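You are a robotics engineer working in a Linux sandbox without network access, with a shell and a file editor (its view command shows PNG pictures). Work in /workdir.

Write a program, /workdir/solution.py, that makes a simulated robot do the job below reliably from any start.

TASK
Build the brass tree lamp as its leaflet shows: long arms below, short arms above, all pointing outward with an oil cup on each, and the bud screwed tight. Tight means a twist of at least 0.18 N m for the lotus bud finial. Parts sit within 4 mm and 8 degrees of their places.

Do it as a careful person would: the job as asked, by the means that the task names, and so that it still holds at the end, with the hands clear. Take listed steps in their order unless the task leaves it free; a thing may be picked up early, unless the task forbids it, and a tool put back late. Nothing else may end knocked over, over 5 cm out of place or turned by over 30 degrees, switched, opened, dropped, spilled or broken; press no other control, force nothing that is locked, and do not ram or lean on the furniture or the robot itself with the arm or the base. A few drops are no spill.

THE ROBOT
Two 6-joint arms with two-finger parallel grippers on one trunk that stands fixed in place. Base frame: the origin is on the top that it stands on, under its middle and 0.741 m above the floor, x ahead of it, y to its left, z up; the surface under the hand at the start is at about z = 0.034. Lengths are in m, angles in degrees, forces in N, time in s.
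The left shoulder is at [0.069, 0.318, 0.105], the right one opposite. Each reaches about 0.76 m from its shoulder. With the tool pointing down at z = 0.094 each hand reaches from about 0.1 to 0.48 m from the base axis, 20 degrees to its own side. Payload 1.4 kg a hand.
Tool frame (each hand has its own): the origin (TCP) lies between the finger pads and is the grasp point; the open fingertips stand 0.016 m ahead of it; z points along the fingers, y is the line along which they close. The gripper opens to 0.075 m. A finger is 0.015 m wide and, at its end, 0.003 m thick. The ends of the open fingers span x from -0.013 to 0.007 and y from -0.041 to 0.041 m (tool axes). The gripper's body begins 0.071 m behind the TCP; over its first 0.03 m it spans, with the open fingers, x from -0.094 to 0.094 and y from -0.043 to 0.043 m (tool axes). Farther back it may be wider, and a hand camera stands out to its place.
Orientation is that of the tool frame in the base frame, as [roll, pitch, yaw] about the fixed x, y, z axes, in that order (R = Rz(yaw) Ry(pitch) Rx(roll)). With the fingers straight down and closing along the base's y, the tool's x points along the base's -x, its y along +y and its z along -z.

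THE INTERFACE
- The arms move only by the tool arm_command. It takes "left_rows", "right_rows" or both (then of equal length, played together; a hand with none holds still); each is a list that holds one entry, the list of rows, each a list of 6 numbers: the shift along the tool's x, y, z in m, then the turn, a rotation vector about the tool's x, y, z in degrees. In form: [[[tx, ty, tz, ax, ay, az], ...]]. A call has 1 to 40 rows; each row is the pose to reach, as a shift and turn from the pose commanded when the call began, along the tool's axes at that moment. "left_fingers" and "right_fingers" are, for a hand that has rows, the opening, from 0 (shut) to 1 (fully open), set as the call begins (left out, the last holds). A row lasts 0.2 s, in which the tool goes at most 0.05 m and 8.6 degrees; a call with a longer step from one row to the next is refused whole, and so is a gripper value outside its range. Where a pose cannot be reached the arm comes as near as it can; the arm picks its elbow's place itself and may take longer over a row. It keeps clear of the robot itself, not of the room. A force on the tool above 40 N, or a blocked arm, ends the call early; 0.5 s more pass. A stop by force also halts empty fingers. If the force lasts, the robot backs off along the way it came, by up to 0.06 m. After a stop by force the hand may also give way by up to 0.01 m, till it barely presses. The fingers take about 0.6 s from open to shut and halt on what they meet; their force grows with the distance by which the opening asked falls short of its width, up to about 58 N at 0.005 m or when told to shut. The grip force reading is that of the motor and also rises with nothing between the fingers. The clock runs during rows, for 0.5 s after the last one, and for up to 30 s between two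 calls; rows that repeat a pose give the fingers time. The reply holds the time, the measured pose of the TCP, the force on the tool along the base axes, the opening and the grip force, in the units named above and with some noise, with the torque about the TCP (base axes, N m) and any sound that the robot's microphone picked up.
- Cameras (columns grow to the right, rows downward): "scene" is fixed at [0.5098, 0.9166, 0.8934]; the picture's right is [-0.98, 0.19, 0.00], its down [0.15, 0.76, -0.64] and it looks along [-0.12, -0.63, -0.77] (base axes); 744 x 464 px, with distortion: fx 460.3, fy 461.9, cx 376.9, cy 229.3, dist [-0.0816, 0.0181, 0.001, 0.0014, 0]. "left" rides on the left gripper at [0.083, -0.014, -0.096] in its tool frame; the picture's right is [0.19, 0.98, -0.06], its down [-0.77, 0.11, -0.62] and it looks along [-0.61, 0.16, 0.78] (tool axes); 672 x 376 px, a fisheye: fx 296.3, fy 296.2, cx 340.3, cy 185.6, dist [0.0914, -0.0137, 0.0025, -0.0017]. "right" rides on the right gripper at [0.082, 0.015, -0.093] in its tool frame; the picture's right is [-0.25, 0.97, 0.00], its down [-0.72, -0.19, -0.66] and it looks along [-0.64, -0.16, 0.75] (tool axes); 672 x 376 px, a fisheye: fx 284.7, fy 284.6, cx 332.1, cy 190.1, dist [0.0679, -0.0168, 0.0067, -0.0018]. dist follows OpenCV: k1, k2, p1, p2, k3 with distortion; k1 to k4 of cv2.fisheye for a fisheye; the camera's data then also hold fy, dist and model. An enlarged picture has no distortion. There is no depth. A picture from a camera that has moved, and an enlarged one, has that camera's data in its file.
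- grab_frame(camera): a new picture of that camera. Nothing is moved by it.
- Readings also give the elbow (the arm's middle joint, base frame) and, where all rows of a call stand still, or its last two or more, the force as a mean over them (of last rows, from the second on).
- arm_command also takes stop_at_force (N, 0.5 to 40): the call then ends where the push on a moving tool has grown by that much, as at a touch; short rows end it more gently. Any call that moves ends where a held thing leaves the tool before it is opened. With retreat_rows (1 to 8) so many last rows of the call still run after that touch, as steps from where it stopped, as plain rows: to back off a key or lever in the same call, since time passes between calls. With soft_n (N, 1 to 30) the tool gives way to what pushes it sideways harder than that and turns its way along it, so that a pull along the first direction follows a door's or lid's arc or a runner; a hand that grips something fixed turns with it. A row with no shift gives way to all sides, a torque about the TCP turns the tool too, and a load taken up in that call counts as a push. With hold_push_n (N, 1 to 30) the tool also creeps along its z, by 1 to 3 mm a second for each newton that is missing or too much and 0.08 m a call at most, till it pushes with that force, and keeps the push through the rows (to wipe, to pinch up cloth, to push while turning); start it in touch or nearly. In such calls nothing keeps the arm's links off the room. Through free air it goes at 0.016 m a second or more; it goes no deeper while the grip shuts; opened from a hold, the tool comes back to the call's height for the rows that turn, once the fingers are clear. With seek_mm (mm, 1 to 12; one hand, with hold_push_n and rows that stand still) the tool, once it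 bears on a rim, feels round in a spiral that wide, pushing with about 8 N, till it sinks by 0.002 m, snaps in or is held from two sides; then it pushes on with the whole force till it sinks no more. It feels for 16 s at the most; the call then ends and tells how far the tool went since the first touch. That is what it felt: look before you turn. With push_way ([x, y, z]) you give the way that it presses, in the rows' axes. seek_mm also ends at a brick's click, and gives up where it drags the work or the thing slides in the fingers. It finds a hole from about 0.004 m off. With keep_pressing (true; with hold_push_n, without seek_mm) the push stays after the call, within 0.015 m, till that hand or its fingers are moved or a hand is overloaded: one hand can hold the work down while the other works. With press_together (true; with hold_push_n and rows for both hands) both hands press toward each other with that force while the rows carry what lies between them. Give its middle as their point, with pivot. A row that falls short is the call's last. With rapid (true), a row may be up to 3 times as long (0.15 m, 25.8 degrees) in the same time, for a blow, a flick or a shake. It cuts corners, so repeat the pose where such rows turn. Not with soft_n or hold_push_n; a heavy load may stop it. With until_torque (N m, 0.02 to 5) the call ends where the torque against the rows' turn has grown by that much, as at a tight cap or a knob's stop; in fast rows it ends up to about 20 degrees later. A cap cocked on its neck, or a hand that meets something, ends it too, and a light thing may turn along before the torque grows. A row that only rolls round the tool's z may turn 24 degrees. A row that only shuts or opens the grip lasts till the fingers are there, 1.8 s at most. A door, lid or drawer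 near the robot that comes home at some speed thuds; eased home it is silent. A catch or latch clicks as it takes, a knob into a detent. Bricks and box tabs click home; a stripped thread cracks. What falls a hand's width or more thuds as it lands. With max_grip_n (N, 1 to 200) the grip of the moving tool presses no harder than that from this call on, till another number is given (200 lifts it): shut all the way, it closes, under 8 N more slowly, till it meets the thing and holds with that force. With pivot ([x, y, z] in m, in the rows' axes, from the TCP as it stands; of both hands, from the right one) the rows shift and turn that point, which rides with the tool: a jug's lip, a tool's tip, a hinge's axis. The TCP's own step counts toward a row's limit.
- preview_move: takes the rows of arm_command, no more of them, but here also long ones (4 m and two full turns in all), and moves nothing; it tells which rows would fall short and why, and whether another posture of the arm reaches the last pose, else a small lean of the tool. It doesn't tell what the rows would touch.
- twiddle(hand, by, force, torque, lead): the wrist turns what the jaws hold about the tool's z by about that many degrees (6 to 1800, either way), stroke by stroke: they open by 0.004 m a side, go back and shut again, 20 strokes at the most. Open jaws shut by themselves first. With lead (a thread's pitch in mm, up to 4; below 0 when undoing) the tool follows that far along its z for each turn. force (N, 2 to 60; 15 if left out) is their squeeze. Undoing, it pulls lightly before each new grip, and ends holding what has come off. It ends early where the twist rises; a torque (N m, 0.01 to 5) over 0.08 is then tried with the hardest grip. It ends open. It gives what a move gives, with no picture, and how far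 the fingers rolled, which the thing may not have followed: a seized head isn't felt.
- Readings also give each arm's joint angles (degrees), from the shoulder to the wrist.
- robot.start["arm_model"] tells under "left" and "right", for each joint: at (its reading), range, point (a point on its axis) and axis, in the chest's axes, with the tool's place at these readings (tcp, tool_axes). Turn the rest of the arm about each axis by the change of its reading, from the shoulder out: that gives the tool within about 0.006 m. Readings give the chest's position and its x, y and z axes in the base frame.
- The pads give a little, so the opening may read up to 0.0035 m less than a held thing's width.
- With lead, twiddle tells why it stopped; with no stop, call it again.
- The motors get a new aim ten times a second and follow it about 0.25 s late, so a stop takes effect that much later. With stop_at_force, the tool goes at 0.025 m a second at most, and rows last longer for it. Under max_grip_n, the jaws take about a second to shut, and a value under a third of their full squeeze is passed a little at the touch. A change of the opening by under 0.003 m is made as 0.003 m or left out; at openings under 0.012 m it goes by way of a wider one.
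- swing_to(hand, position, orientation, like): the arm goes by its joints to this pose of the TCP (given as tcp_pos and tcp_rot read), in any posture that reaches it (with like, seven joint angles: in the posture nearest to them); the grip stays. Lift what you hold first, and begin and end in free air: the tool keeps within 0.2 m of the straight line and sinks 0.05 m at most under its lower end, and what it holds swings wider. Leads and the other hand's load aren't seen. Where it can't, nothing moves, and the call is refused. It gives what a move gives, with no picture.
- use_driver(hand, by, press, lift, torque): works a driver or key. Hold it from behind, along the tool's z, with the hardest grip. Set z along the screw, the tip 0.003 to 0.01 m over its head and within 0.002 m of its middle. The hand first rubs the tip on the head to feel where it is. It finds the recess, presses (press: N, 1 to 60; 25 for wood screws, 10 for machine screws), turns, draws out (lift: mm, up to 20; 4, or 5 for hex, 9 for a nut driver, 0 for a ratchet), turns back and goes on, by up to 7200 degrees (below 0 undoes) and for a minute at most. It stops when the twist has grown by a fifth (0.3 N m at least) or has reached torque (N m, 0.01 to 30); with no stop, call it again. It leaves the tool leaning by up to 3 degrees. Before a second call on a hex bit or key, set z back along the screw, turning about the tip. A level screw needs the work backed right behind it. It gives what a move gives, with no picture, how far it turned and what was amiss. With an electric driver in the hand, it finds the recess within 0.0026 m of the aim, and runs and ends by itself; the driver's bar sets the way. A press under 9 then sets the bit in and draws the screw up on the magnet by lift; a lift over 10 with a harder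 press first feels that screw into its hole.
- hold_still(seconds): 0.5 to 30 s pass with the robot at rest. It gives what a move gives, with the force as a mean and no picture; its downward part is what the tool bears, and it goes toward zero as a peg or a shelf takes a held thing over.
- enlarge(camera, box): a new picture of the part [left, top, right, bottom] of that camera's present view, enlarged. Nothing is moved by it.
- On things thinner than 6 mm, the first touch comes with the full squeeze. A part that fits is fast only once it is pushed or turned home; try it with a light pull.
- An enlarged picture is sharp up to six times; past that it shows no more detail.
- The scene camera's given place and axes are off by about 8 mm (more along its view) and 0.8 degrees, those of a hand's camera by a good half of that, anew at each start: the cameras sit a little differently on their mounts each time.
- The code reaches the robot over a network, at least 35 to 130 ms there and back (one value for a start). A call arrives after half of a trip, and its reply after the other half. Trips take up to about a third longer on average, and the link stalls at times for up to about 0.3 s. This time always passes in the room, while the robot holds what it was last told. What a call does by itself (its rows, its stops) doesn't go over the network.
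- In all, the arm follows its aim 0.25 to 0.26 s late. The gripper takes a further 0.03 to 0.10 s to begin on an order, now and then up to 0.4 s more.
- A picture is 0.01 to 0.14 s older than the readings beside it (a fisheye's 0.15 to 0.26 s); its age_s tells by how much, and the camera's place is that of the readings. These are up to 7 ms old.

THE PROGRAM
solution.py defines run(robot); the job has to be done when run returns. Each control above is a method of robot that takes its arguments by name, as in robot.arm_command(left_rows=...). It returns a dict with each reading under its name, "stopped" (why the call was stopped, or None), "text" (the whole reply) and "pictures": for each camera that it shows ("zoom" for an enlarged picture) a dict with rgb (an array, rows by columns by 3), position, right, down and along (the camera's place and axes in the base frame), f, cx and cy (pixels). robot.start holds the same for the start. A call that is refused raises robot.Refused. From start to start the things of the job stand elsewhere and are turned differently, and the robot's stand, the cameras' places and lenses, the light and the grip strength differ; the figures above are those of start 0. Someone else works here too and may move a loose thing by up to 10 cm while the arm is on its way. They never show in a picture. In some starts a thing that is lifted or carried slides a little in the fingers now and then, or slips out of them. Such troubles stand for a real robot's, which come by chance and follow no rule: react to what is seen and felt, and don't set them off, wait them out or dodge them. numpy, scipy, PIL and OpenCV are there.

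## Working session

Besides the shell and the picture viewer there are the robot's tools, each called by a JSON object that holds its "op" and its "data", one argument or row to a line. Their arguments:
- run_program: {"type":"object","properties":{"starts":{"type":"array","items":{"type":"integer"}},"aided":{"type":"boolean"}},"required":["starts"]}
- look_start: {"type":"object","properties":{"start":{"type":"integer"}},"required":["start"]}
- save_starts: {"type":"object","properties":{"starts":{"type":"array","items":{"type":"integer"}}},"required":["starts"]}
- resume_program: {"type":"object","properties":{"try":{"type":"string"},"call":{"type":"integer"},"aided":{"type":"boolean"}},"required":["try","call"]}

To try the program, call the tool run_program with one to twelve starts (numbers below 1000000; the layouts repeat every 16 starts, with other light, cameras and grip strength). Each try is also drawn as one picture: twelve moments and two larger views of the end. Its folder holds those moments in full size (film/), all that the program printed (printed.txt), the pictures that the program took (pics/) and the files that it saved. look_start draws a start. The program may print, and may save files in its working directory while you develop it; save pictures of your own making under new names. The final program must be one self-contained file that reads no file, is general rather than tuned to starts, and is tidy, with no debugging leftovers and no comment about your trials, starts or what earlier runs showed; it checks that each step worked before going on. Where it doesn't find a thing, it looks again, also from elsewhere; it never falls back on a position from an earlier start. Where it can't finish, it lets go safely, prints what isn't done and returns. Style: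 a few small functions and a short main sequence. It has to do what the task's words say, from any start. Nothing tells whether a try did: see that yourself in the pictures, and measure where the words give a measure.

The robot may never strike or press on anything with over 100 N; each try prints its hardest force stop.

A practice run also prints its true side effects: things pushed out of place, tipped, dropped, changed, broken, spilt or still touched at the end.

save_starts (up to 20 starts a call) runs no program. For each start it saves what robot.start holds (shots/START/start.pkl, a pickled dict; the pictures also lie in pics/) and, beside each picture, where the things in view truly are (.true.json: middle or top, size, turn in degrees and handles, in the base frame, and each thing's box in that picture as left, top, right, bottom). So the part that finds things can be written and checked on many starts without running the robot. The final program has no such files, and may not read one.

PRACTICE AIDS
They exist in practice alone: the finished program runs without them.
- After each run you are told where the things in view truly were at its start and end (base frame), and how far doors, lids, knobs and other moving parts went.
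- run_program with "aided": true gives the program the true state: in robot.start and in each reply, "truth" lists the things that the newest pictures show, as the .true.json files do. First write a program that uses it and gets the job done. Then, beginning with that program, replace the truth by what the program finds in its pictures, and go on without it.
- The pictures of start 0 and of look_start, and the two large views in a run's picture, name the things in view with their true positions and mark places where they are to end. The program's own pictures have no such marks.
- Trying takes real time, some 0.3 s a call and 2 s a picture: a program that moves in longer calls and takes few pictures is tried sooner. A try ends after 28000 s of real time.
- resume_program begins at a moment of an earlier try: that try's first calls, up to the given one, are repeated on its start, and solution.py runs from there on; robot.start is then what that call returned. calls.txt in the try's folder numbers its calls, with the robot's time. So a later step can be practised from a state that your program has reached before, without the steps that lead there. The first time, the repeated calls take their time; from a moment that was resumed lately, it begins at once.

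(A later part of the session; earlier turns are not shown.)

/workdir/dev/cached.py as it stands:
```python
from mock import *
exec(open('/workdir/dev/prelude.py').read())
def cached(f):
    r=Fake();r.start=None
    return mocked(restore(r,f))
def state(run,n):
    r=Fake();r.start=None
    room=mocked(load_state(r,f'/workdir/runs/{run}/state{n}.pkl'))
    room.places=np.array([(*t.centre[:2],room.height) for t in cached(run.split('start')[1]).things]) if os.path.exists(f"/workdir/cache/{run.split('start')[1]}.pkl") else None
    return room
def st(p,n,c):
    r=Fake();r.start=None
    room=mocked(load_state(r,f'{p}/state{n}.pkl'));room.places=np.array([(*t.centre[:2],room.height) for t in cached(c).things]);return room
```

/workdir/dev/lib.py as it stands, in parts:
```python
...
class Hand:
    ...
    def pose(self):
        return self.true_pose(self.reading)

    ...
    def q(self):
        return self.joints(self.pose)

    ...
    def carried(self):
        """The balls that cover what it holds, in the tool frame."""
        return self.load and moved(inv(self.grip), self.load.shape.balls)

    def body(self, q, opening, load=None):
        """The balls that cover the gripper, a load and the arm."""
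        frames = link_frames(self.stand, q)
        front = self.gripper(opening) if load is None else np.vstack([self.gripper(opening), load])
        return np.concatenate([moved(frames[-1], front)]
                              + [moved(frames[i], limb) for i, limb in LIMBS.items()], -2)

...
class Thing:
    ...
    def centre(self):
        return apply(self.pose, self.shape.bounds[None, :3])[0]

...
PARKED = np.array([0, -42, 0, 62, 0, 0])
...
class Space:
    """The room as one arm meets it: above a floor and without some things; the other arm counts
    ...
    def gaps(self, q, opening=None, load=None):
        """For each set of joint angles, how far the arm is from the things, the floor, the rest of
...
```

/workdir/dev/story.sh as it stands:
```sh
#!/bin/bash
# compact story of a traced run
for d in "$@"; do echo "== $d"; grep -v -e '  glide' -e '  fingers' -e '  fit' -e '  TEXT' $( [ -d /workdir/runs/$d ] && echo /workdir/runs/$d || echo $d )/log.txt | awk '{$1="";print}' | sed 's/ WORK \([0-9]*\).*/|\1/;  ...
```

{"op": "run_program", "data": {
  "starts": [54,58,46,47,48],
  "aided": true
}}

```text
start 54: the program ran to its end; ended at 2001 s after 1012 calls; force stops 0; side effects: tl short0 is still touched; picture: runs/041_start54/film.png
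truly, at the start (base frame, m): lamp foot middle [0.257, 0.356, 0.085], turned 64.0 degrees; large cross middle [0.472, 0.185, 0.004], turned -3.0 degrees; long lamp arm middle [0.514, 0.472, 0.001], turned -81.0 degrees; oil cup middle [0.56, 0.334, 0.009], turned 103.0 degrees; long lamp arm middle [0.824, 0.425, 0.001], turned -100.0 degrees; oil cup middle [0.41, 0.221, 0.009], turned -64.0 degrees; long lamp arm middle [0.581, 0.249, 0.024], turned -23.0 degrees; oil cup middle [0.575, 0.565, 0.009], turned 162.0 degrees; long lamp arm middle [0.547, 0.065, 0.001], turned -58.0 degrees; oil cup middle [0.743, 0.464, 0.009], turned -140.0 degrees; small cross middle [0.368, 0.455, 0.004], turned -130.0 degrees; short lamp arm middle [0.212, 0.19, 0.001], turned 174.0 degrees; oil cup middle [0.395, 0.068, 0.009], turned -39.0 degrees; short lamp arm middle [0.412, -0.107, 0.001], turned 113.0 degrees; oil cup middle [0.151, 0.241, 0.009], turned -114.0 degrees; short lamp arm middle [0.169, -0.025, 0.001], turned -130.0 degrees
truly, at the end (base frame, m): lamp foot middle [0.34, 0.161, 0.085], turned 70.0 degrees; large cross middle [0.34, 0.161, 0.07], turned -20.0 degrees; long lamp arm middle [0.278, 0.183, 0.09], turned 160.0 degrees; oil cup middle [0.378, 0.263, 0.123], turned 100.0 degrees; long lamp arm middle [0.363, 0.223, 0.09], turned 70.0 degrees; oil cup middle [0.411, 0.221, 0.009], turned -64.0 degrees; long lamp arm middle [0.318, 0.098, 0.09], turned -110.0 degrees; oil cup middle [0.444, 0.123, 0.123], turned 110.0 degrees; long lamp arm middle [0.403, 0.138, 0.09], turned -20.0 degrees; oil cup middle [0.741, 0.47, 0.009], turned -154.0 degrees; small cross middle [0.34, 0.161, 0.153], turned 114.0 degrees; short lamp arm middle [0.212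, 0.192, 0.07], turned 174.0 degrees; oil cup middle [0.359, 0.037, 0.008], turned 123.0 degrees; short lamp arm middle [0.384, 0.18, 0.173], turned 24.0 degrees; oil cup middle [0.238, 0.198, 0.123], turned -149.0 degrees; short lamp arm middle [0.36, 0.118, 0.173], turned -66.0 degrees
Setback: the large cross slipped from the fingers
Setback: the long arm is not where it should be
Setback: the long arm has moved
Setback: the spacer is not where it should be
Setback: the left arm finds no free way
Setback: the left arm finds no free way
Setback: the left arm finds no free way
Setback: the left arm finds no free way
Setback: the left arm finds no free way
Setback: the left arm finds no free way
Setback: the left arm finds no free way
Setback: the left arm finds no free way
Setback: the left arm finds no free way
Setback: the left arm finds no free way
Setback: the left arm finds no free way
Setback: the left arm finds no free way
Setback: the left arm finds no free way
Not done: 1 x bud not fitted, 1 x short arm not fitted, 4 x cup not fitted, the bud's twist is 0.00 N m.

start 58: the program ran to its end; ended at 2125 s after 1166 calls; force stops 0; side effects: none; picture: runs/041_start58/film.png
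truly, at the start (base frame, m): lamp foot middle [0.411, -0.083, 0.085], turned 39.0 degrees; large cross middle [0.532, -0.149, 0.003], turned -84.0 degrees; long lamp arm middle [0.188, 0.267, -0.001], turned -48.0 degrees; long lamp arm middle [0.365, 0.234, -0.001], turned -63.0 degrees; oil cup middle [0.243, -0.018, 0.008], turned -128.0 degrees; long lamp arm middle [0.163, -0.177, -0.001], turned -173.0 degrees; oil cup middle [0.097, 0.025, 0.008], turned -125.0 degrees; long lamp arm middle [0.48, 0.084, -0.001], turned -20.0 degrees; oil cup middle [0.171, 0.03, 0.008], turned 140.0 degrees; small cross middle [0.285, -0.322, 0.003], turned -118.0 degrees; short lamp arm middle [0.227, -0.262, -0.001], turned 62.0 degrees; oil cup middle [0.353, -0.286, 0.008], turned -109.0 degrees; short lamp arm middle [0.682, -0.249, -0.001], turned 169.0 degrees; oil cup middle [0.593, -0.511, 0.008], turned 94.0 degrees; short lamp arm middle [0.435, -0.331, -0.001], turned 48.0 degrees; short lamp arm middle [0.561, -0.029, -0.001], turned -38.0 degrees
truly, at the end (base frame, m): lamp foot middle [0.421, -0.077, 0.085], turned 39.0 degrees; large cross middle [0.421, -0.077, 0.069], turned -51.0 degrees; long lamp arm middle [0.463, -0.129, 0.089], turned -51.0 degrees; oil cup middle [-0.002, -0.111, 0.008], turned 41.0 degrees; long lamp arm middle [0.473, -0.035, 0.089], turned 39.0 degrees; oil cup middle [0.352, 0.008, 0.122], turned -63.0 degrees; long lamp arm middle [0.379, -0.025, 0.089], turned 129.0 degrees; oil cup middle [0.097, 0.025, 0.008], turned -125.0 degrees; long lamp arm middle [0.369, -0.119, 0.089], turned -141.0 degrees; oil cup middle [0.171, 0.03, 0.008], turned 140.0 degrees; small cross middle [0.421, -0.077, 0.152], turned 173.0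 degrees; short lamp arm middle [0.427, -0.03, 0.172], turned 83.0 degrees; oil cup middle [0.507, -0.008, 0.122], turned -91.0 degrees; short lamp arm middle [0.68, -0.25, -0.001], turned 172.0 degrees; oil cup middle [0.336, -0.146, 0.122], turned 111.0 degrees; short lamp arm middle [0.468, -0.083, 0.172], turned -7.0 degrees
Setback: the large cross is not on its seat
Setback: the short arm is not where it should be
Setback: the short arm is not where it should be
Setback: the short arm is not where it should be
Setback: the short arm is not where it should be
Setback: the short arm is not where it should be
Setback: the short arm is not where it should be
Setback: the short arm is not where it should be
Setback: the short arm is not where it should be
Setback: the short arm is not where it should be
Setback: the short arm is not where it should be
Setback: the short arm is not where it should be
Setback: the short arm is not where it should be
Setback: the short arm is not where it should be
Not done: 1 x bud not fitted, 1 x short arm not fitted, 4 x cup not fitted, the bud's twist is 0.00 N m.

start 46: the program ran to its end; ended at 2855 s after 1431 calls; force stops 0; side effects: none; picture: runs/041_start46/film.png
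truly, at the start (base frame, m): lamp foot middle [0.396, 0.252, 0.086], turned 103.0 degrees; large cross middle [0.15, 0.358, 0.002], turned -168.0 degrees; long lamp arm middle [0.454, 0.407, 0.023], turned 175.0 degrees; oil cup middle [0.298, 0.441, 0.007], turned 139.0 degrees; long lamp arm middle [0.488, 0.651, -0.002], turned 26.0 degrees; oil cup middle [0.176, 0.457, 0.007], turned -118.0 degrees; long lamp arm middle [0.254, 0.642, -0.002], turned -172.0 degrees; oil cup middle [0.319, 0.522, 0.007], turned 55.0 degrees; long lamp arm middle [0.563, 0.503, -0.002], turned -85.0 degrees; oil cup middle [0.374, 0.124, 0.007], turned 26.0 degrees; small cross middle [0.242, 0.364, 0.002], turned 25.0 degrees; short lamp arm middle [0.122, -0.078, -0.002], turned 26.0 degrees; oil cup middle [0.262, 0.082, 0.007], turned -14.0 degrees; short lamp arm middle [0.256, -0.212, -0.002], turned -11.0 degrees; oil cup middle [0.045, 0.147, 0.007], turned -67.0 degrees; short lamp arm middle [0.524, 0.229, -0.002], turned 105.0 degrees
truly, at the end (base frame, m): lamp foot middle [0.404, 0.259, 0.086], turned 102.0 degrees; large cross middle [0.404, 0.259, 0.07], turned -169.0 degrees; long lamp arm middle [0.337, 0.245, 0.09], turned -169.0 degrees; oil cup middle [0.443, 0.323, 0.212], turned 75.0 degrees; long lamp arm middle [0.391, 0.326, 0.09], turned 101.0 degrees; oil cup middle [0.366, 0.193, 0.212], turned 105.0 degrees; long lamp arm middle [0.418, 0.191, 0.09], turned -79.0 degrees; oil cup middle [0.47, 0.22, 0.212], turned 56.0 degrees; long lamp arm middle [0.472, 0.272, 0.09], turned 11.0 degrees; oil cup middle [0.426, 0.148, 0.125], turned -8.0 degrees; small cross middle [0.404, 0.259, 0.156], turned 59.0 degrees; short lamp arm middle [0.429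, 0.301, 0.176], turned 59.0 degrees; oil cup middle [0.294, 0.236, 0.125], turned 13.0 degrees; short lamp arm middle [0.379, 0.217, 0.176], turned -121.0 degrees; oil cup middle [0.339, 0.298, 0.212], turned -54.0 degrees; short lamp arm middle [0.362, 0.284, 0.176], turned 149.0 degrees
Setback: the left arm was stopped: out of reach
Setback: the left arm was stopped: out of reach
Setback: the left arm was stopped: out of reach
Setback: the left arm was stopped: out of reach
Setback: the left arm was stopped: out of reach
Setback: the left arm was stopped: out of reach
Setback: the left arm was stopped: out of reach
Setback: the left arm was stopped: out of reach
The lamp is built, and the bud bore 0.38 N m.

start 47: the program ran to its end; ended at 2554 s after 1261 calls; force stops 0; side effects: none; picture: runs/041_start47/film.png
truly, at the start (base frame, m): lamp foot middle [0.411, 0.203, 0.094], turned -132.0 degrees; large cross middle [0.306, 0.426, 0.008], turned 66.0 degrees; long lamp arm middle [0.708, 0.552, 0.005], turned -49.0 degrees; oil cup middle [0.518, 0.02, 0.013], turned -113.0 degrees; long lamp arm middle [0.627, 0.131, 0.005], turned -37.0 degrees; oil cup middle [0.506, 0.336, 0.013], turned -162.0 degrees; long lamp arm middle [0.641, 0.304, 0.03], turned 18.0 degrees; oil cup middle [0.379, 0.329, 0.013], turned 163.0 degrees; long lamp arm middle [0.298, 0.182, 0.005], turned -43.0 degrees; oil cup middle [0.54, 0.479, 0.013], turned -110.0 degrees; small cross middle [0.439, -0.059, 0.008], turned 150.0 degrees; short lamp arm middle [0.196, 0.086, 0.005], turned 97.0 degrees; oil cup middle [0.285, 0.072, 0.013], turned -41.0 degrees; oil cup middle [0.436, 0.048, 0.013], turned 10.0 degrees; short lamp arm middle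 [0.278, 0.245, 0.005], turned 150.0 degrees; oil cup middle [0.297, -0.177, 0.013], turned -165.0 degrees
truly, at the end (base frame, m): lamp foot middle [0.411, 0.208, 0.094], turned -132.0 degrees; large cross middle [0.411, 0.208, 0.078], turned 138.0 degrees; long lamp arm middle [0.463, 0.161, 0.098], turned -42.0 degrees; oil cup middle [0.412, 0.284, 0.221], turned -86.0 degrees; long lamp arm middle [0.459, 0.26, 0.098], turned 48.0 degrees; oil cup middle [0.489, 0.207, 0.221], turned -120.0 degrees; long lamp arm middle [0.36, 0.255, 0.098], turned 138.0 degrees; oil cup middle [0.411, 0.131, 0.221], turned -162.0 degrees; long lamp arm middle [0.364, 0.156, 0.098], turned -132.0 degrees; oil cup middle [0.489, 0.293, 0.133], turned -130.0 degrees; small cross middle [0.412, 0.208, 0.165], turned -90.0 degrees; short lamp arm middle [0.412, 0.257, 0.186], turned 90.0 degrees; oil cup middle [0.334, 0.123, 0.133], turned -45.0 degrees; short lamp arm middle [0.461, 0.207, 0.186], turned 0.0 degrees; oil cup middle [0.327, 0.285, 0.133], turned -9.0 degrees; short lamp arm middle [0.362, 0.208, 0.186], turned 180.0 degrees
Setback: the long arm is not where it should be
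The lamp is built, and the bud bore 0.34 N m.

start 48: the program ran to its end; ended at 2723 s after 1524 calls; force stops 0; side effects: none; picture: runs/041_start48/film.png
truly, at the start (base frame, m): lamp foot middle [0.319, 0.349, 0.085], turned 19.0 degrees; large cross middle [0.415, 0.595, 0.009], turned 20.0 degrees; long lamp arm middle [0.628, 0.572, 0.006], turned 69.0 degrees; oil cup middle [0.475, 0.224, 0.014], turned -151.0 degrees; long lamp arm middle [0.616, 0.156, 0.006], turned 148.0 degrees; oil cup middle [0.417, 0.186, 0.014], turned -111.0 degrees; long lamp arm middle [0.745, 0.245, 0.006], turned -116.0 degrees; oil cup middle [0.373, 0.519, 0.014], turned -30.0 degrees; long lamp arm middle [0.513, 0.407, 0.006], turned -26.0 degrees; oil cup middle [0.437, 0.307, 0.014], turned 30.0 degrees; small cross middle [0.526, -0.016, 0.009], turned 84.0 degrees; short lamp arm middle [0.536, 0.101, 0.006], turned -119.0 degrees; oil cup middle [0.358, 0.135, 0.014], turned 150.0 degrees; short lamp arm middle [0.417, 0.088, 0.006], turned -34.0 degrees; oil cup middle [0.207, 0.055, 0.014], turned -95.0 degrees; short lamp arm middle [0.218, -0.166, 0.006], turned 58.0 degrees
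truly, at the end (base frame, m): lamp foot middle [0.366, 0.286, 0.085], turned 25.0 degrees; large cross middle [0.366, 0.286, 0.071], turned 24.0 degrees; long lamp arm middle [0.309, 0.261, 0.089], turned -156.0 degrees; oil cup middle [0.302, 0.308, 0.198], turned -52.0 degrees; long lamp arm middle [0.342, 0.343, 0.089], turned 114.0 degrees; oil cup middle [0.344, 0.221, 0.198], turned -23.0 degrees; long lamp arm middle [0.391, 0.229, 0.089], turned -66.0 degrees; oil cup middle [0.407, 0.192, 0.12], turned -6.0 degrees; long lamp arm middle [0.423, 0.311, 0.089], turned 24.0 degrees; oil cup middle [0.459, 0.327, 0.12], turned 27.0 degrees; small cross middle [0.366, 0.286, 0.148], turned 71.0 degrees; short lamp arm middle [0.325, 0.3, 0.166], turned 161.0 degrees; oil cup middle [0.273, 0.245, 0.12], turned -159.0 degrees; short lamp arm middle [0.381, 0.327, 0.166], turned 71.0 degrees; oil cup middle [0.431, 0.263, 0.198], turned 9.0 degrees; short lamp arm middle [0.408, 0.271, 0.166], turned -19.0 degrees
Setback: the long arm has moved
Setback: the cup is not where it should be
The lamp is built, and the bud bore 0.36 N m.
```

```bash
cd /workdir/dev; ./story.sh 041_start54 041_start58 041_start46 041_start48 | cut -c1-1500
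```

```text
== 041_start54
|1,first_look,shelve foot,drag foot L |2,review_lamp,look_about,shelve foot,drag foot L |3,review_lamp,look_about,shelve LA,drag LA L |4,look_about,shelve LA,drag LA L |5,look_about,pick LX L,ho,!!LX slipped from the fingers |6,look_about,pick LX R,insR |7,pick LA L,!!LA is not where it should be |8,look_about,pick LA L,insL |9,pick LA L,!!LA has moved |10,pick LA L,ho,insR |11,pick LA L,ho,ho,insL |12,shelve LA,drag LA L |13,look_about,pick LA L,ho,ho,insL |14,pick cup L,insL |15,pick cup R,insR |16,pick cup R,insR |17,pick cup L,insL |18,pick spacer L,!!spacer is not where it should be |19,look_about,pick spacer L,insL |20,pick SX L,insL |21,pick SA L,ho,insR |22,pick SA L,insL |23,pick SA R,ho,insL |24,pick SA L,ho,!!L arm finds no free way,!!L arm finds no free way |25,ho,!!L arm finds no free way,!!L arm finds no free way |26,ho,!!L arm finds no free way,!!L arm finds no free way |27,put_down L,!!L arm finds no free way,!!L arm finds no free way |28,ho,!!L arm finds no free way,!!L arm finds no free way |29,ho,!!L arm finds no free way,!!L arm finds no free way |30,put_down L,!!L arm finds no free way,!!L arm finds no free way |31,ho,!!L arm finds no free way,!!L arm finds no free way |32,ho,!!L arm finds no free way,!!L arm finds no free way |33,put_down L,!!L arm finds no free way,!!L arm finds no free way |34,ho,!!L arm finds no free way,!!L arm finds no free way |35,ho,!!L arm finds no free way,!!L arm finds no free way |36,put_down L,!!L arm finds no free way,!!L ar
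== 041_start58
|1,first_look,shelve SA,pick SA R,put_down R |2,pick LX R,insR,!!LX is not on its seat |3,insR |4,pick LA L,insL |5,pick LA R,insR |6,pick LA L,ho,insR |7,pick LA L,ho,insR |8,pick cup R,insR |9,pick cup L,insL |10,pick cup R,insR |11,pick cup L,insL,!!L arm finds no free way |12,pick spacer R,insR |13,pick SX R,insR |14,pick SA R,insR |15,pick SA L,ho,insR |16,pick SA R,ho,insL |17,pick SA R,!!SA is not where it should be |18,look_about,pick SA R,!!SA is not where it should be |19,look_about,pick SA R,!!SA is not where it should be |20,look_about,pick SA R,!!SA is not where it should be |21,look_about,pick SA R,!!SA is not where it should be |22,look_about,pick SA R,!!SA is not where it should be |23,look_about,pick SA R,!!SA is not where it should be |24,look_about,pick SA R,!!SA is not where it should be |25,look_about,pick SA R,!!SA is not where it should be |26,look_about,pick SA R,!!SA is not where it should be |27,look_about,pick SA R,!!SA is not where it should be |28,look_about,pick SA R,!!SA is not where it should be |29,look_about,pick SA R,!!SA is not where it should be,
== 041_start46
|1,first_look,shelve SA,pick SA L,put_down L |2,pick LX L,ho,ho,insL |3,pick LA L,insL |4,pick LA L,ho,insR |5,pick LA L,ho,ho,insL |6,pick LA L,ho,ho,insL |7,pick cup R,insR |8,pick cup R,insR |9,pick cup L,insL |10,pick cup L,insL |11,pick spacer L,ho,ho,!!L arm finds no free way,insL |12,pick SX L,insL |13,pick SA L,insL,!!L arm finds no free way |14,pick SA R,ho,insL |15,pick SA L,ho,insR |16,pick SA L,ho,insR |17,pick cup L,insL |18,pick cup L,insL |19,pick cup L,insL |20,pick cup L,!!L arm was stopped: out of reach |21,pick cup L,!!L arm was stopped: out of reach,!!L arm was stopped: out of reach |22,pick cup L,!!L arm was stopped: out of reach,!!L arm was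 stopped: out of reach |23,pick cup L,!!L arm was stopped: out of reach,!!L arm was stopped: out of reach |24,shelve cup,drag cup L |25,look_about,pick cup L,!!L arm was stopped: out of reach |26,pick cup L,!!L arm was stopped: out of reach,!!L arm was stopped: out of reach |27,pick cup L,!!L arm was stopped: out of reach,!!L arm was stopped: out of reach |28,pick cup L,!!L arm was stopped: out of reach |29,shelve cup,drag cup R |30,look_about,pick cup L,insL |31,pick bud R,ho,insL |32,screw_down |33,review_lamp,look_about,inspect cup,!!LA is not where it should be,
== 041_start48
|1,first_look,shelve foot,drag foot L |2,review_lamp,look_about,shelve cup,pick cup L,put_down L |3,shelve LA,drag LA L |4,look_about,pick LX L,insL |5,pick LA L,insL |6,pick LA L,!!LA has moved |7,pick LA L,ho,insR |8,pick LA L,ho,ho,insL,!!R arm finds no free way |9,pick LA L,ho,insR |10,pick cup R,insR |11,pick cup L,insL |12,pick cup L,insL |13,pick cup L,insL |14,pick spacer L,insL |15,pick SX L,insL |16,pick SA L,ho,insR |17,pick SA R,ho,insL |18,pick SA L,ho,ho,insL |19,pick SA L,ho,insR |20,pick cup L,insL |21,pick cup L,insL |22,pick cup L,ho,insR |23,pick cup L,!!cup is not where it should be |24,ho,ho,insL |25,pick bud R,!!R arm finds no free way,ho,insL |26,screw_down |27,review_lamp,look_about,
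```

```bash
cd /workdir/dev; awk '/WORK 17 /,/WORK 20 /' ../runs/041_start58/log.txt | cut -c1-140 | grep -v 'glide settle' | head -34; awk '/WORK 24 /,/WORK 25 /' ../runs/041_start54/log.txt | cut -c1-140 | grep -v 'glide settle'; grep TEXT ../runs/041_start46/log.txt | sed 's/.*approached as far as the arm can://' | cut -c1-260 | head -14
```

```text
2141 WORK 17 t 1414.6 cpu 305 MB 592
2143 pick short arm right
2148     fingers right 24.0 -> 24.3 0.0 F [ 1.3 -1.   0.5]
2153   fit127 short arm q0.82 [-1.2  2.1 -1.1] [ 0.8 -0.3  0.2]
2158     glide pick [ 0.5 -0.6  1.2] [ 0.  -0.3 -0. ] z9.6 F [-3.3  0.4  0. ] T [ 0.02 -0.05 -0.03]
2159   fit128 short arm q0.00 [0. 0. 0.] [ 0.  0. -0.]
2159   fit129 short arm q0.00 [0. 0. 0.] [ 0.  0. -0.]
2159   fit130 short arm q0.00 [0. 0. 0.] [ 0.  0. -0.]
2159   fit131 short arm q0.00 [0. 0. 0.] [ 0.  0. -0.]
2160   fit132 short arm q0.00 [0. 0. 0.] [ 0.  0. -0.]
2160   fit133 short arm q0.00 [0. 0. 0.] [ 0.  0. -0.]
2160 SETBACK the short arm is not where it should be
2160     fingers right 24.0 -> 24.3 0.0 F [-2.8  0.3 -0.2]
2163     glide let_go [-0.7 -0.1 -1.6] [ 0.1  0.1 -0.1] z75.9 F [-0.1 -1.   0.8] T [-0.01  0.    0.  ]
2163 WORK 18 t 1441.9 cpu 308 MB 592
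2163 look_about
2199 pick short arm right
2203     fingers right 24.0 -> 24.3 0.0 F [ 0.2 -0.6  0.8]
2207   fit134 short arm q0.73 [-2.4 -1.4 -2.8] [0.7 0.9 2.6]
2213     glide pick [0.6 0.7 0.6] [-0.  -0.3  0.3] z11.8 F [ 3.4 -0.3  1.4] T [0.01 0.02 0.02]
2215   fit135 short arm q0.00 [-0.   0.1  0.1] [ 0.1  0.1 -0. ]
2215   fit136 short arm q0.31 [-2.3  2.4  1. ] [ 0.8  1.  -0.2]
2215   fit137 short arm q0.30 [-2.6  2.7  1.1] [ 0.7  1.1 -0.2]
2215   fit138 short arm q0.37 [-3.5  3.3  1.2] [ 0.7  1.2 -0.5]
2215   fit139 short arm q0.19 [-1.7 -3.   2.9] [ 2.6  3.  -0.7]
2215   fit140 short arm q0.15 [  0.3 -10.2   7.2] [-1.6  3.7  3.6]
2215 SETBACK the short arm is not where it should be
2217     fingers right 24.0 -> 24.3 0.1 F [ 3.7 -0.3  0.4]
2220     glide let_go [-0.8  0.7  2.3] [0.  0.1 0.1] z81.4 F [ 1.2 -0.1 -1. ] T [ 0.    0.02 -0.02]
2220 WORK 19 t 1494.8 cpu 317 MB 592
2220 look_about
2257 pick short arm right
2260     fingers right 24.0 -> 24.3 0.2 F [0.8 1.3 1.8]
2263   fit141 short arm q0.85 [-0.1 -1.5 -0.5] [ 0.6 -0.3 -0.1]
2522 WORK 24 t 1847.5 cpu 414 MB 737
2526 pick short arm left
2532     fingers left 33.0 -> 33.3 0.2 F [-0.4  0.4  0.2]
2539   fit144 short arm q0.89 [-0.6  0.4 -0.8] [ 0.6 -0.2  0.1]
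2543     glide pick [-0.1  0.5  0.1] [-0.  0.  0.] z14.5 F [-0.4 -0.4 -0.4] T [-0.01 -0.01 -0.01]
2544   fit145 short arm q0.91 [-0.   0.1  0.3] [ 0.3 -0.3  0. ]
2545     fingers left 0.0 -> 19.6 50.8 F [ 0.2  0.  -0.4]
2549     glide pick [-0.2  0.3 -0. ] [ 0.1  0.3 -0.1] z84.5 F [ 0.2 -0.1 -0.4] T [0.   0.02 0.  ]
2550   fit146 short arm q0.88 [-0.1  0.6  0.2] [ 0.1 -1.2  0.1]
2550 hand_over short arm left
2552     fingers right 22.0 -> 22.0 0.0 F [0.9 0.4 0. ]
2554 SETBACK the left arm finds no free way
2560 SETBACK the left arm finds no free way
2560 WORK 25 t 1880.4 cpu 424 MB 737
 row 4 (row 4: the arm would meet the robot's body; short by 0.004 m and 0.0 degrees)"] [-58.3, -38.9, 58.3, 65.5, -39.9, 81.3] [1.3, -42.1, 0.2, 61.6, -1.3, 0.8]
 row 6 (row 6: the arm would meet the robot's body; short by 0.009 m and 0.0 degrees)"] [-132.4, -28.6, 55.0, 68.7, 39.5, -98.2] [1.3, -42.1, 0.2, 61.6, -1.3, 0.8]
 row 10 (row 10: joint 4 at its end (1 is at the shoulder); short by 0.004 m and 1.0 degrees)'] [-138.5, -27.6, 39.3, 88.4, 39.1, -106.1] [1.3, -42.1, 0.2, 61.6, -1.3, 0.8]
 row 4 (row 4: the arm would meet the robot's body; short by 0.005 m and 0.0 degrees)"] [-58.9, -28.6, 53.8, 70.5, -39.8, 99.4] [1.3, -42.0, 0.2, 61.6, -1.3, 0.8]
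 row 8 (row 8: joint 4 at its end (1 is at the shoulder); short by 0.012 m and 0.0 degrees)'] [-53.2, -27.1, 40.3, 87.2, -38.9, 106.8] [1.3, -42.0, 0.2, 61.6, -1.3, 0.8]
 row 5 (row 5: the arm would meet the robot's body; short by 0.01 m and 0.0 degrees)"] [-59.1, -27.6, 54.1, 69.5, -40.0, 99.5] [1.3, -42.0, 0.2, 61.6, -1.3, 0.8]
 row 9 (row 9: joint 4 at its end (1 is at the shoulder); short by 0.009 m and 0.0 degrees)'] [-52.6, -26.7, 40.6, 87.5, -39.1, 107.9] [1.3, -42.0, 0.2, 61.6, -1.3, 0.8]
 row 5 (row 5: the arm would meet the robot's body; short by 0.006 m and 0.0 degrees)"] [-133.1, -38.3, 57.9, 66.0, 40.0, -83.8] [1.3, -42.0, 0.2, 61.6, -1.3, 0.8]
 row 4 (row 4: the arm would meet the robot's body; short by 0.004 m and 0.0 degrees)"] [-58.2, -30.9, 54.8, 69.7, -40.2, 95.8] [1.3, -42.0, 0.2, 61.6, -1.3, 0.8]
 row 8 (row 8: joint 4 at its end (1 is at the shoulder); short by 0.011 m and 0.0 degrees)'] [-52.2, -29.5, 40.9, 87.5, -39.5, 104.2] [1.3, -42.0, 0.2, 61.6, -1.3, 0.8]
 row 5 (row 5: the arm would meet the robot's body; short by 0.004 m and 0.0 degrees)"] [-132.7, -27.3, 53.5, 71.6, 38.9, -102.9] [1.3, -42.0, 0.2, 61.6, -1.3, 0.8]
 row 8 (row 8: joint 4 at its end (1 is at the shoulder); short by 0.005 m and 0.0 degrees)'] [-139.3, -25.4, 40.3, 88.3, 38.3, -110.7] [1.3, -42.0, 0.2, 61.6, -1.3, 0.8]
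 row 3 (row 3: the arm would meet the robot's body; short by 0.007 m and 0.0 degrees)"] [-101.2, -32.7, 58.2, 52.0, 15.8, -51.5] [1.3, -42.1, 0.2, 61.6, -1.3, 0.8]
5078     TEXT ['stopped in row 4 (left hand): the torque grew by the amount asked; the commanded pose is now the measured one'] [-10.1, 7.9, -13.8, 75.5, 14.3, -32.8] [51.1, 40.7, 8.1, -11.2, 9.2, 87.9]
```

```bash
cd /workdir/dev; OMP_NUM_THREADS=1 timeout 300 python3 fits.py 041_start58 127 128 135 138 -full 2>&1 | tail -3; python3 - <<'E'
from cached import *
room=state('041_start54',25);h=room.hands[0]
sp=Space(room,h,room.cruise);print(h.q,sp.gaps(h.q[None])*1e3,h.pose[:3,3])
b=h.body(h.q,h.opening,h.carried())
for t in room.things:
    d=cdist(b[:,:3],t.cloud).min(1)-b[:,3]
    if d.min()<.03 and t is not h.load: print(t.kind,t.centre.round(3),d.min().round(4),d.argmin(),len(b),b[d.argmin()])
print(sp.gaps(np.linspace(h.q,PARKED,20))*1e3)
E
```

```text
[  3.26 -34.63  52.42  69.75 -17.32 -79.6 ] [[ 11.49  -2.91 154.94 436.6   26.43  44.87  29.96]] [0.19 0.22 0.08]
cup [0.23 0.2  0.12] 0.0129 123 223 [0.21 0.24 0.14 0.01]
long arm [0.27 0.18 0.09] 0.0115 178 223 [0.25 0.19 0.07 0.  ]
[[ 11.49  -2.91 154.94 436.6   26.43  44.87  29.96]
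 [  0.71   9.98 155.02 434.49  40.    52.23  30.7 ]
 [ -0.59  22.12 155.12 433.53  51.42  58.3   31.28]
 [ -1.41  34.34 155.24 433.68  61.57  64.52  31.71]
 [ -0.76  47.   155.39 434.91  71.03  71.37  31.97]
 [ -0.65  60.33 155.56 437.16  80.94  78.82  32.06]
 [  0.46  74.31 155.75 440.37  91.3   86.85  31.99]
 [ 13.39  88.62 155.96 444.48 102.08  95.42  31.75]
 [ 21.04 102.7  156.19 449.41 113.25 104.49  31.34]
 [ 22.61 117.33 156.45 455.1  122.72 105.33  30.76]
 [ 27.52 132.56 156.73 461.46 122.05 103.23  30.01]
 [ 30.   147.84 157.03 468.45 121.89 101.01  29.1 ]
 [ 30.   161.63 157.35 476.   122.41  99.11  28.01]
 [ 30.   175.7  157.69 484.05 123.78  98.08  26.76]
 [ 30.   190.11 158.06 492.56 126.15  98.04  25.35]
 [ 30.   204.92 158.44 496.64 129.66  99.12  23.78]
 [ 30.   220.16 158.85 498.66 134.37 101.4   22.05]
 [ 30.   234.12 159.28 501.45 140.36 104.94  20.16]
 [ 30.   243.7  159.73 504.8  147.62 109.74  18.13]
 [ 30.   254.1  160.08 508.96 156.12 115.77  15.96]]
```

View /workdir/view/m.png

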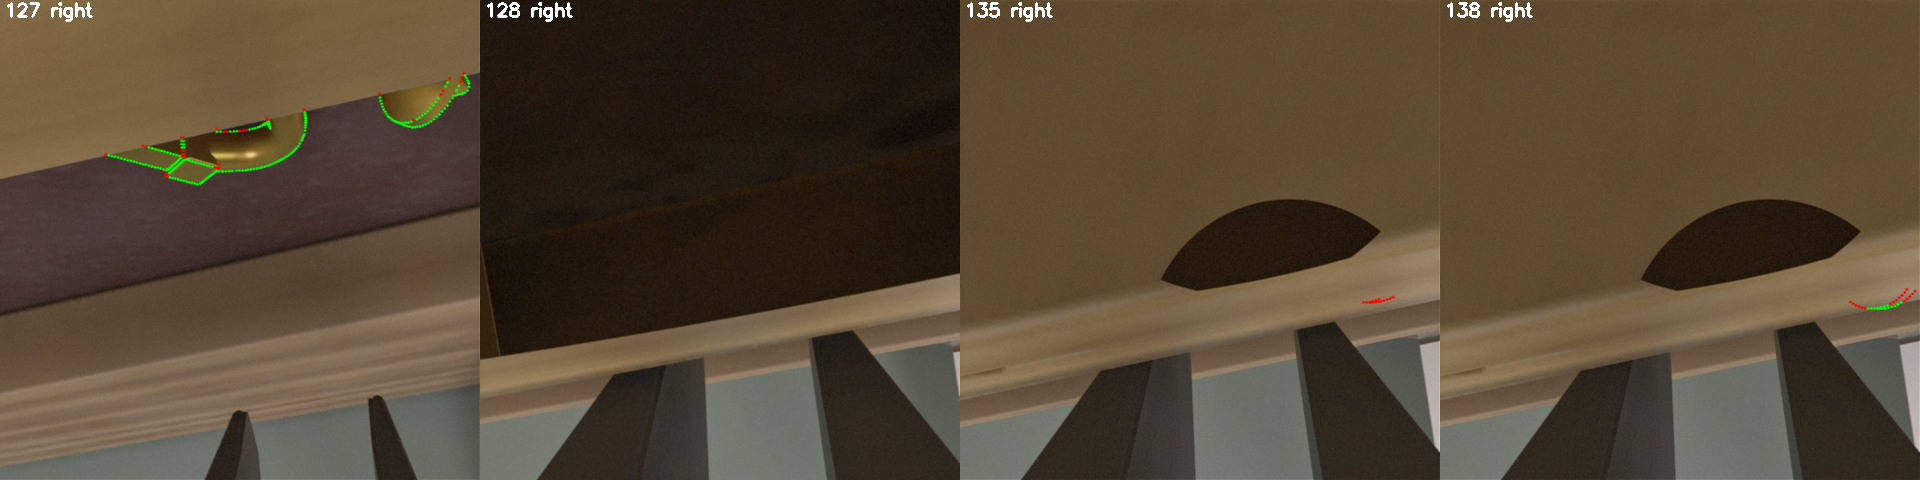

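```bash
cd /workdir && wc -l src/*.py && cat src/60_room.py
```

```text
    88 src/10_geometry.py
   281 src/20_arm.py
   157 src/30_view.py
   107 src/40_calibrate.py
   144 src/50_shapes.py
   138 src/55_fit.py
   137 src/58_find.py
   145 src/60_room.py
    83 src/70_survey.py
    62 src/75_sight.py
   175 src/80_plan.py
   173 src/85_handle.py
   157 src/87_clear.py
    74 src/88_screw.py
   163 src/90_main.py
  2084 total
# ---------------------------------------------------------------- the room, and ways through it

SHELF_TOP, LEAFLET_FOOT, LEAFLET_LEAN, WALL = 0.038, 0.025, np.radians(30), 0.225
OVER_ALL, OVER_PARTS = 0.21, 0.07
PARKED = np.array([0, -42, 0, 62, 0, 0])


class Room:
    """What is known of the table, the shelf with the leaflet behind it, the things and the hands."""

    def __init__(self, robot):
        self.robot = robot
        self.hands = left, right = Hand(robot, "left"), Hand(robot, "right")
        left.mate, right.mate = right, left
        self.height, self.cruise, self.size = 0.0, OVER_ALL, 1.0
        self.ahead, self.edge = X, np.inf
        self.things, self.places, self.shapes = [], [], {}
        self.twist, self.failures = 0.0, 0

    @property
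    def lamp(self):
        return [thing for thing in self.things if thing.seat or thing.kind == "foot"]

    @property
    def held(self):
        return [hand.load for hand in self.hands if hand.load]

    @property
    def loose(self):
        return [t for t in self.things if t.kind in PARTS and not t.seat and t not in self.held]

    def shelf_gap(self, points):
        """Distance to the shelf, to the leaflet's plane and to the wall."""
        past, up = points @ self.ahead - self.edge, points[..., 2] - self.height - SHELF_TOP
        leaflet = up * np.sin(LEAFLET_LEAN) - (past - LEAFLET_FOOT) * np.cos(LEAFLET_LEAN)
        return np.minimum(np.maximum(-past, np.minimum(up, leaflet)), WALL - past)


def nearest_hand(room, point):
    return min(room.hands, key=lambda hand: norm(hand.stand[:3, 3] - point))


def ball_gap(spheres, others):
    """The least distance from each set of spheres to any of the others."""
    flat = spheres.reshape(-1, 4)
    gaps = [(cdist(some[:, :3], others[:, :3]) - others[:, 3]).min(1) - some[:, 3]
            for some in np.array_split(flat, len(flat) // 1000 + 1)]
    return np.concatenate(gaps).reshape(spheres.shape[:-1]).min(-1)


class Space:
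    """The room as one arm meets it: above a floor and without some things; the other arm counts
    where it is, unless this one is alone, and in the postures `mate_at`."""

    def __init__(self, room, hand, floor=0, without=(), alone=False, mate_at=()):
        self.room, self.hand, self.floor = room, hand, room.height + floor
        self.caution = room.failures % 5 * 5 * MM
        robot = np.vstack([np.vstack([hand.mate.base, POLE]) + [0, 0, 0, 0.01 + self.caution], [0, 0, -1, 0],
                           *map(hand.mate.bulk, mate_at if alone else [hand.mate.q, *mate_at])])
        self.bulk, self.fingers = robot[robot[:, 3] > 0.015], robot[robot[:, 3] <= 0.015]
        cloud = np.vstack([-Z] + [t.cloud for t in room.things if t not in (*without, *room.held)])
        self.things = cKDTree(cloud, 32, balanced_tree=False)

    def clearance(self, spheres):
        """The least distance from each set of spheres to the things and the shelf, up to 30 mm."""
        centres, radii = spheres[..., :3], spheres[..., 3]
        gaps = self.room.shelf_gap(centres)
        for some, bound in ((radii < 0.015, 0.045), (radii >= 0.015, 0.08)):
            far = self.things.query(centres[some], distance_upper_bound=bound)[0]
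            gaps[some] = np.minimum(gaps[some], far)
        return (gaps - radii).min(-1).clip(None, 0.03)

    def gaps(self, q, opening=None, load=None):
        """For each set of joint angles, how far the arm is from the things, the floor, the rest of
        the robot, itself and its limits."""
        hand = self.hand
        if opening is None:
            opening, load = hand.opening, hand.carried()
        gaps, slack = np.full((*q.shape[:-1], 7), -1.0), hand.slack(q)
        if (able := slack > -8).any():
            body = hand.body(q[able], opening, load)
            front = body[:, :-sum(map(len, LIMBS.values()))]
            beside = moved(inv(link_frames(hand.stand, q[able])[1]), front)
            lowest = (front[..., 2] - front[..., 3] * np.where(front[..., 3] < 0.015, 1.3, 1)).min(1)
            gaps[able] = np.c_[self.clearance(body), lowest - self.floor,
                               ball_gap(body, self.bulk), ball_gap(body, self.fingers),
                               ball_gap(front, hand.base) - self.caution, ball_gap(beside, LIMBS[1]) - 0.01,
                               0.015 + slack[able] * MM]
        return gaps

    def gap(self, q, opening=None):
        return self.gaps(q, opening).min(-1)

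    def route(self, goal):
        """Joint angles to pass on the way to the goal: the shortest free way in a random net."""
        ends = np.array([self.hand.q, goal])
        tight = self.gaps(ends) - MM

        def free(q):
            needed = (tight + 0.7 * MM * cdist(q, ends)[..., None]).min(1).clip(None, 0.015)
            return (self.gaps(q) > needed).all(1)

        def line(a, b):
            return np.linspace(a, b, int(np.abs(a - b).max() / 1.5) + 3)[1:-1]

        if free(line(*ends)).all():
            return [goal]
        raised = [ends * [1, k, k, k, k, 1] + (1 - k) * PARKED for k in (0.7, 0.35, 0)]
        nodes = np.vstack([ends, *raised])
        nodes = np.vstack([*raised] + [RNG.normal(q, s, (25, 6)) for q in nodes for s in (8, 25)])
        nodes = np.vstack([ends, nodes[free(nodes)]])
        lengths, checked = cdist(*[nodes * [1, 1, 1, 0.7, 0.5, 0.3]] * 2) + 20, set()
        for _ in range(1500):
            before, path = dijkstra(lengths, indices=1, return_predecessors=True)[1], [0]
            while before[path[-1]] >= 0:
                path.append(before[path[-1]])
            if len(path) == 1:
                break
            for i, j in set(zip(path, path[1:])) - checked:
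                q = line(nodes[i], nodes[j])
                if not (free(q[::7]).all() and free(q).all()):
                    lengths[i, j] = lengths[j, i] = 0
                    break
                checked.add((i, j))
            else:
                return nodes[path[1:]]
        raise Setback(f"the {self.hand.name} arm finds no free way")


def travel(room, hand, goal):
    """Move an arm freely to the joint angles; the other one makes way if it has to."""
    if np.abs(goal - hand.q).max() < 1.5:
        return
    try:
        route = Space(room, hand, room.cruise).route(goal)
    except Setback:
        hand.mate.follow(Space(room, hand.mate, room.cruise).route(PARKED))
        route = Space(room, hand, room.cruise).route(goal)
    hand.follow(route)


def arrange(room, hand, goal, mate_goal):
    """Move both arms. The first comes back if it had to make way for its mate."""
    for arm, q in ((hand, goal), (hand.mate, mate_goal), (hand, goal)):
        travel(room, arm, q)
```

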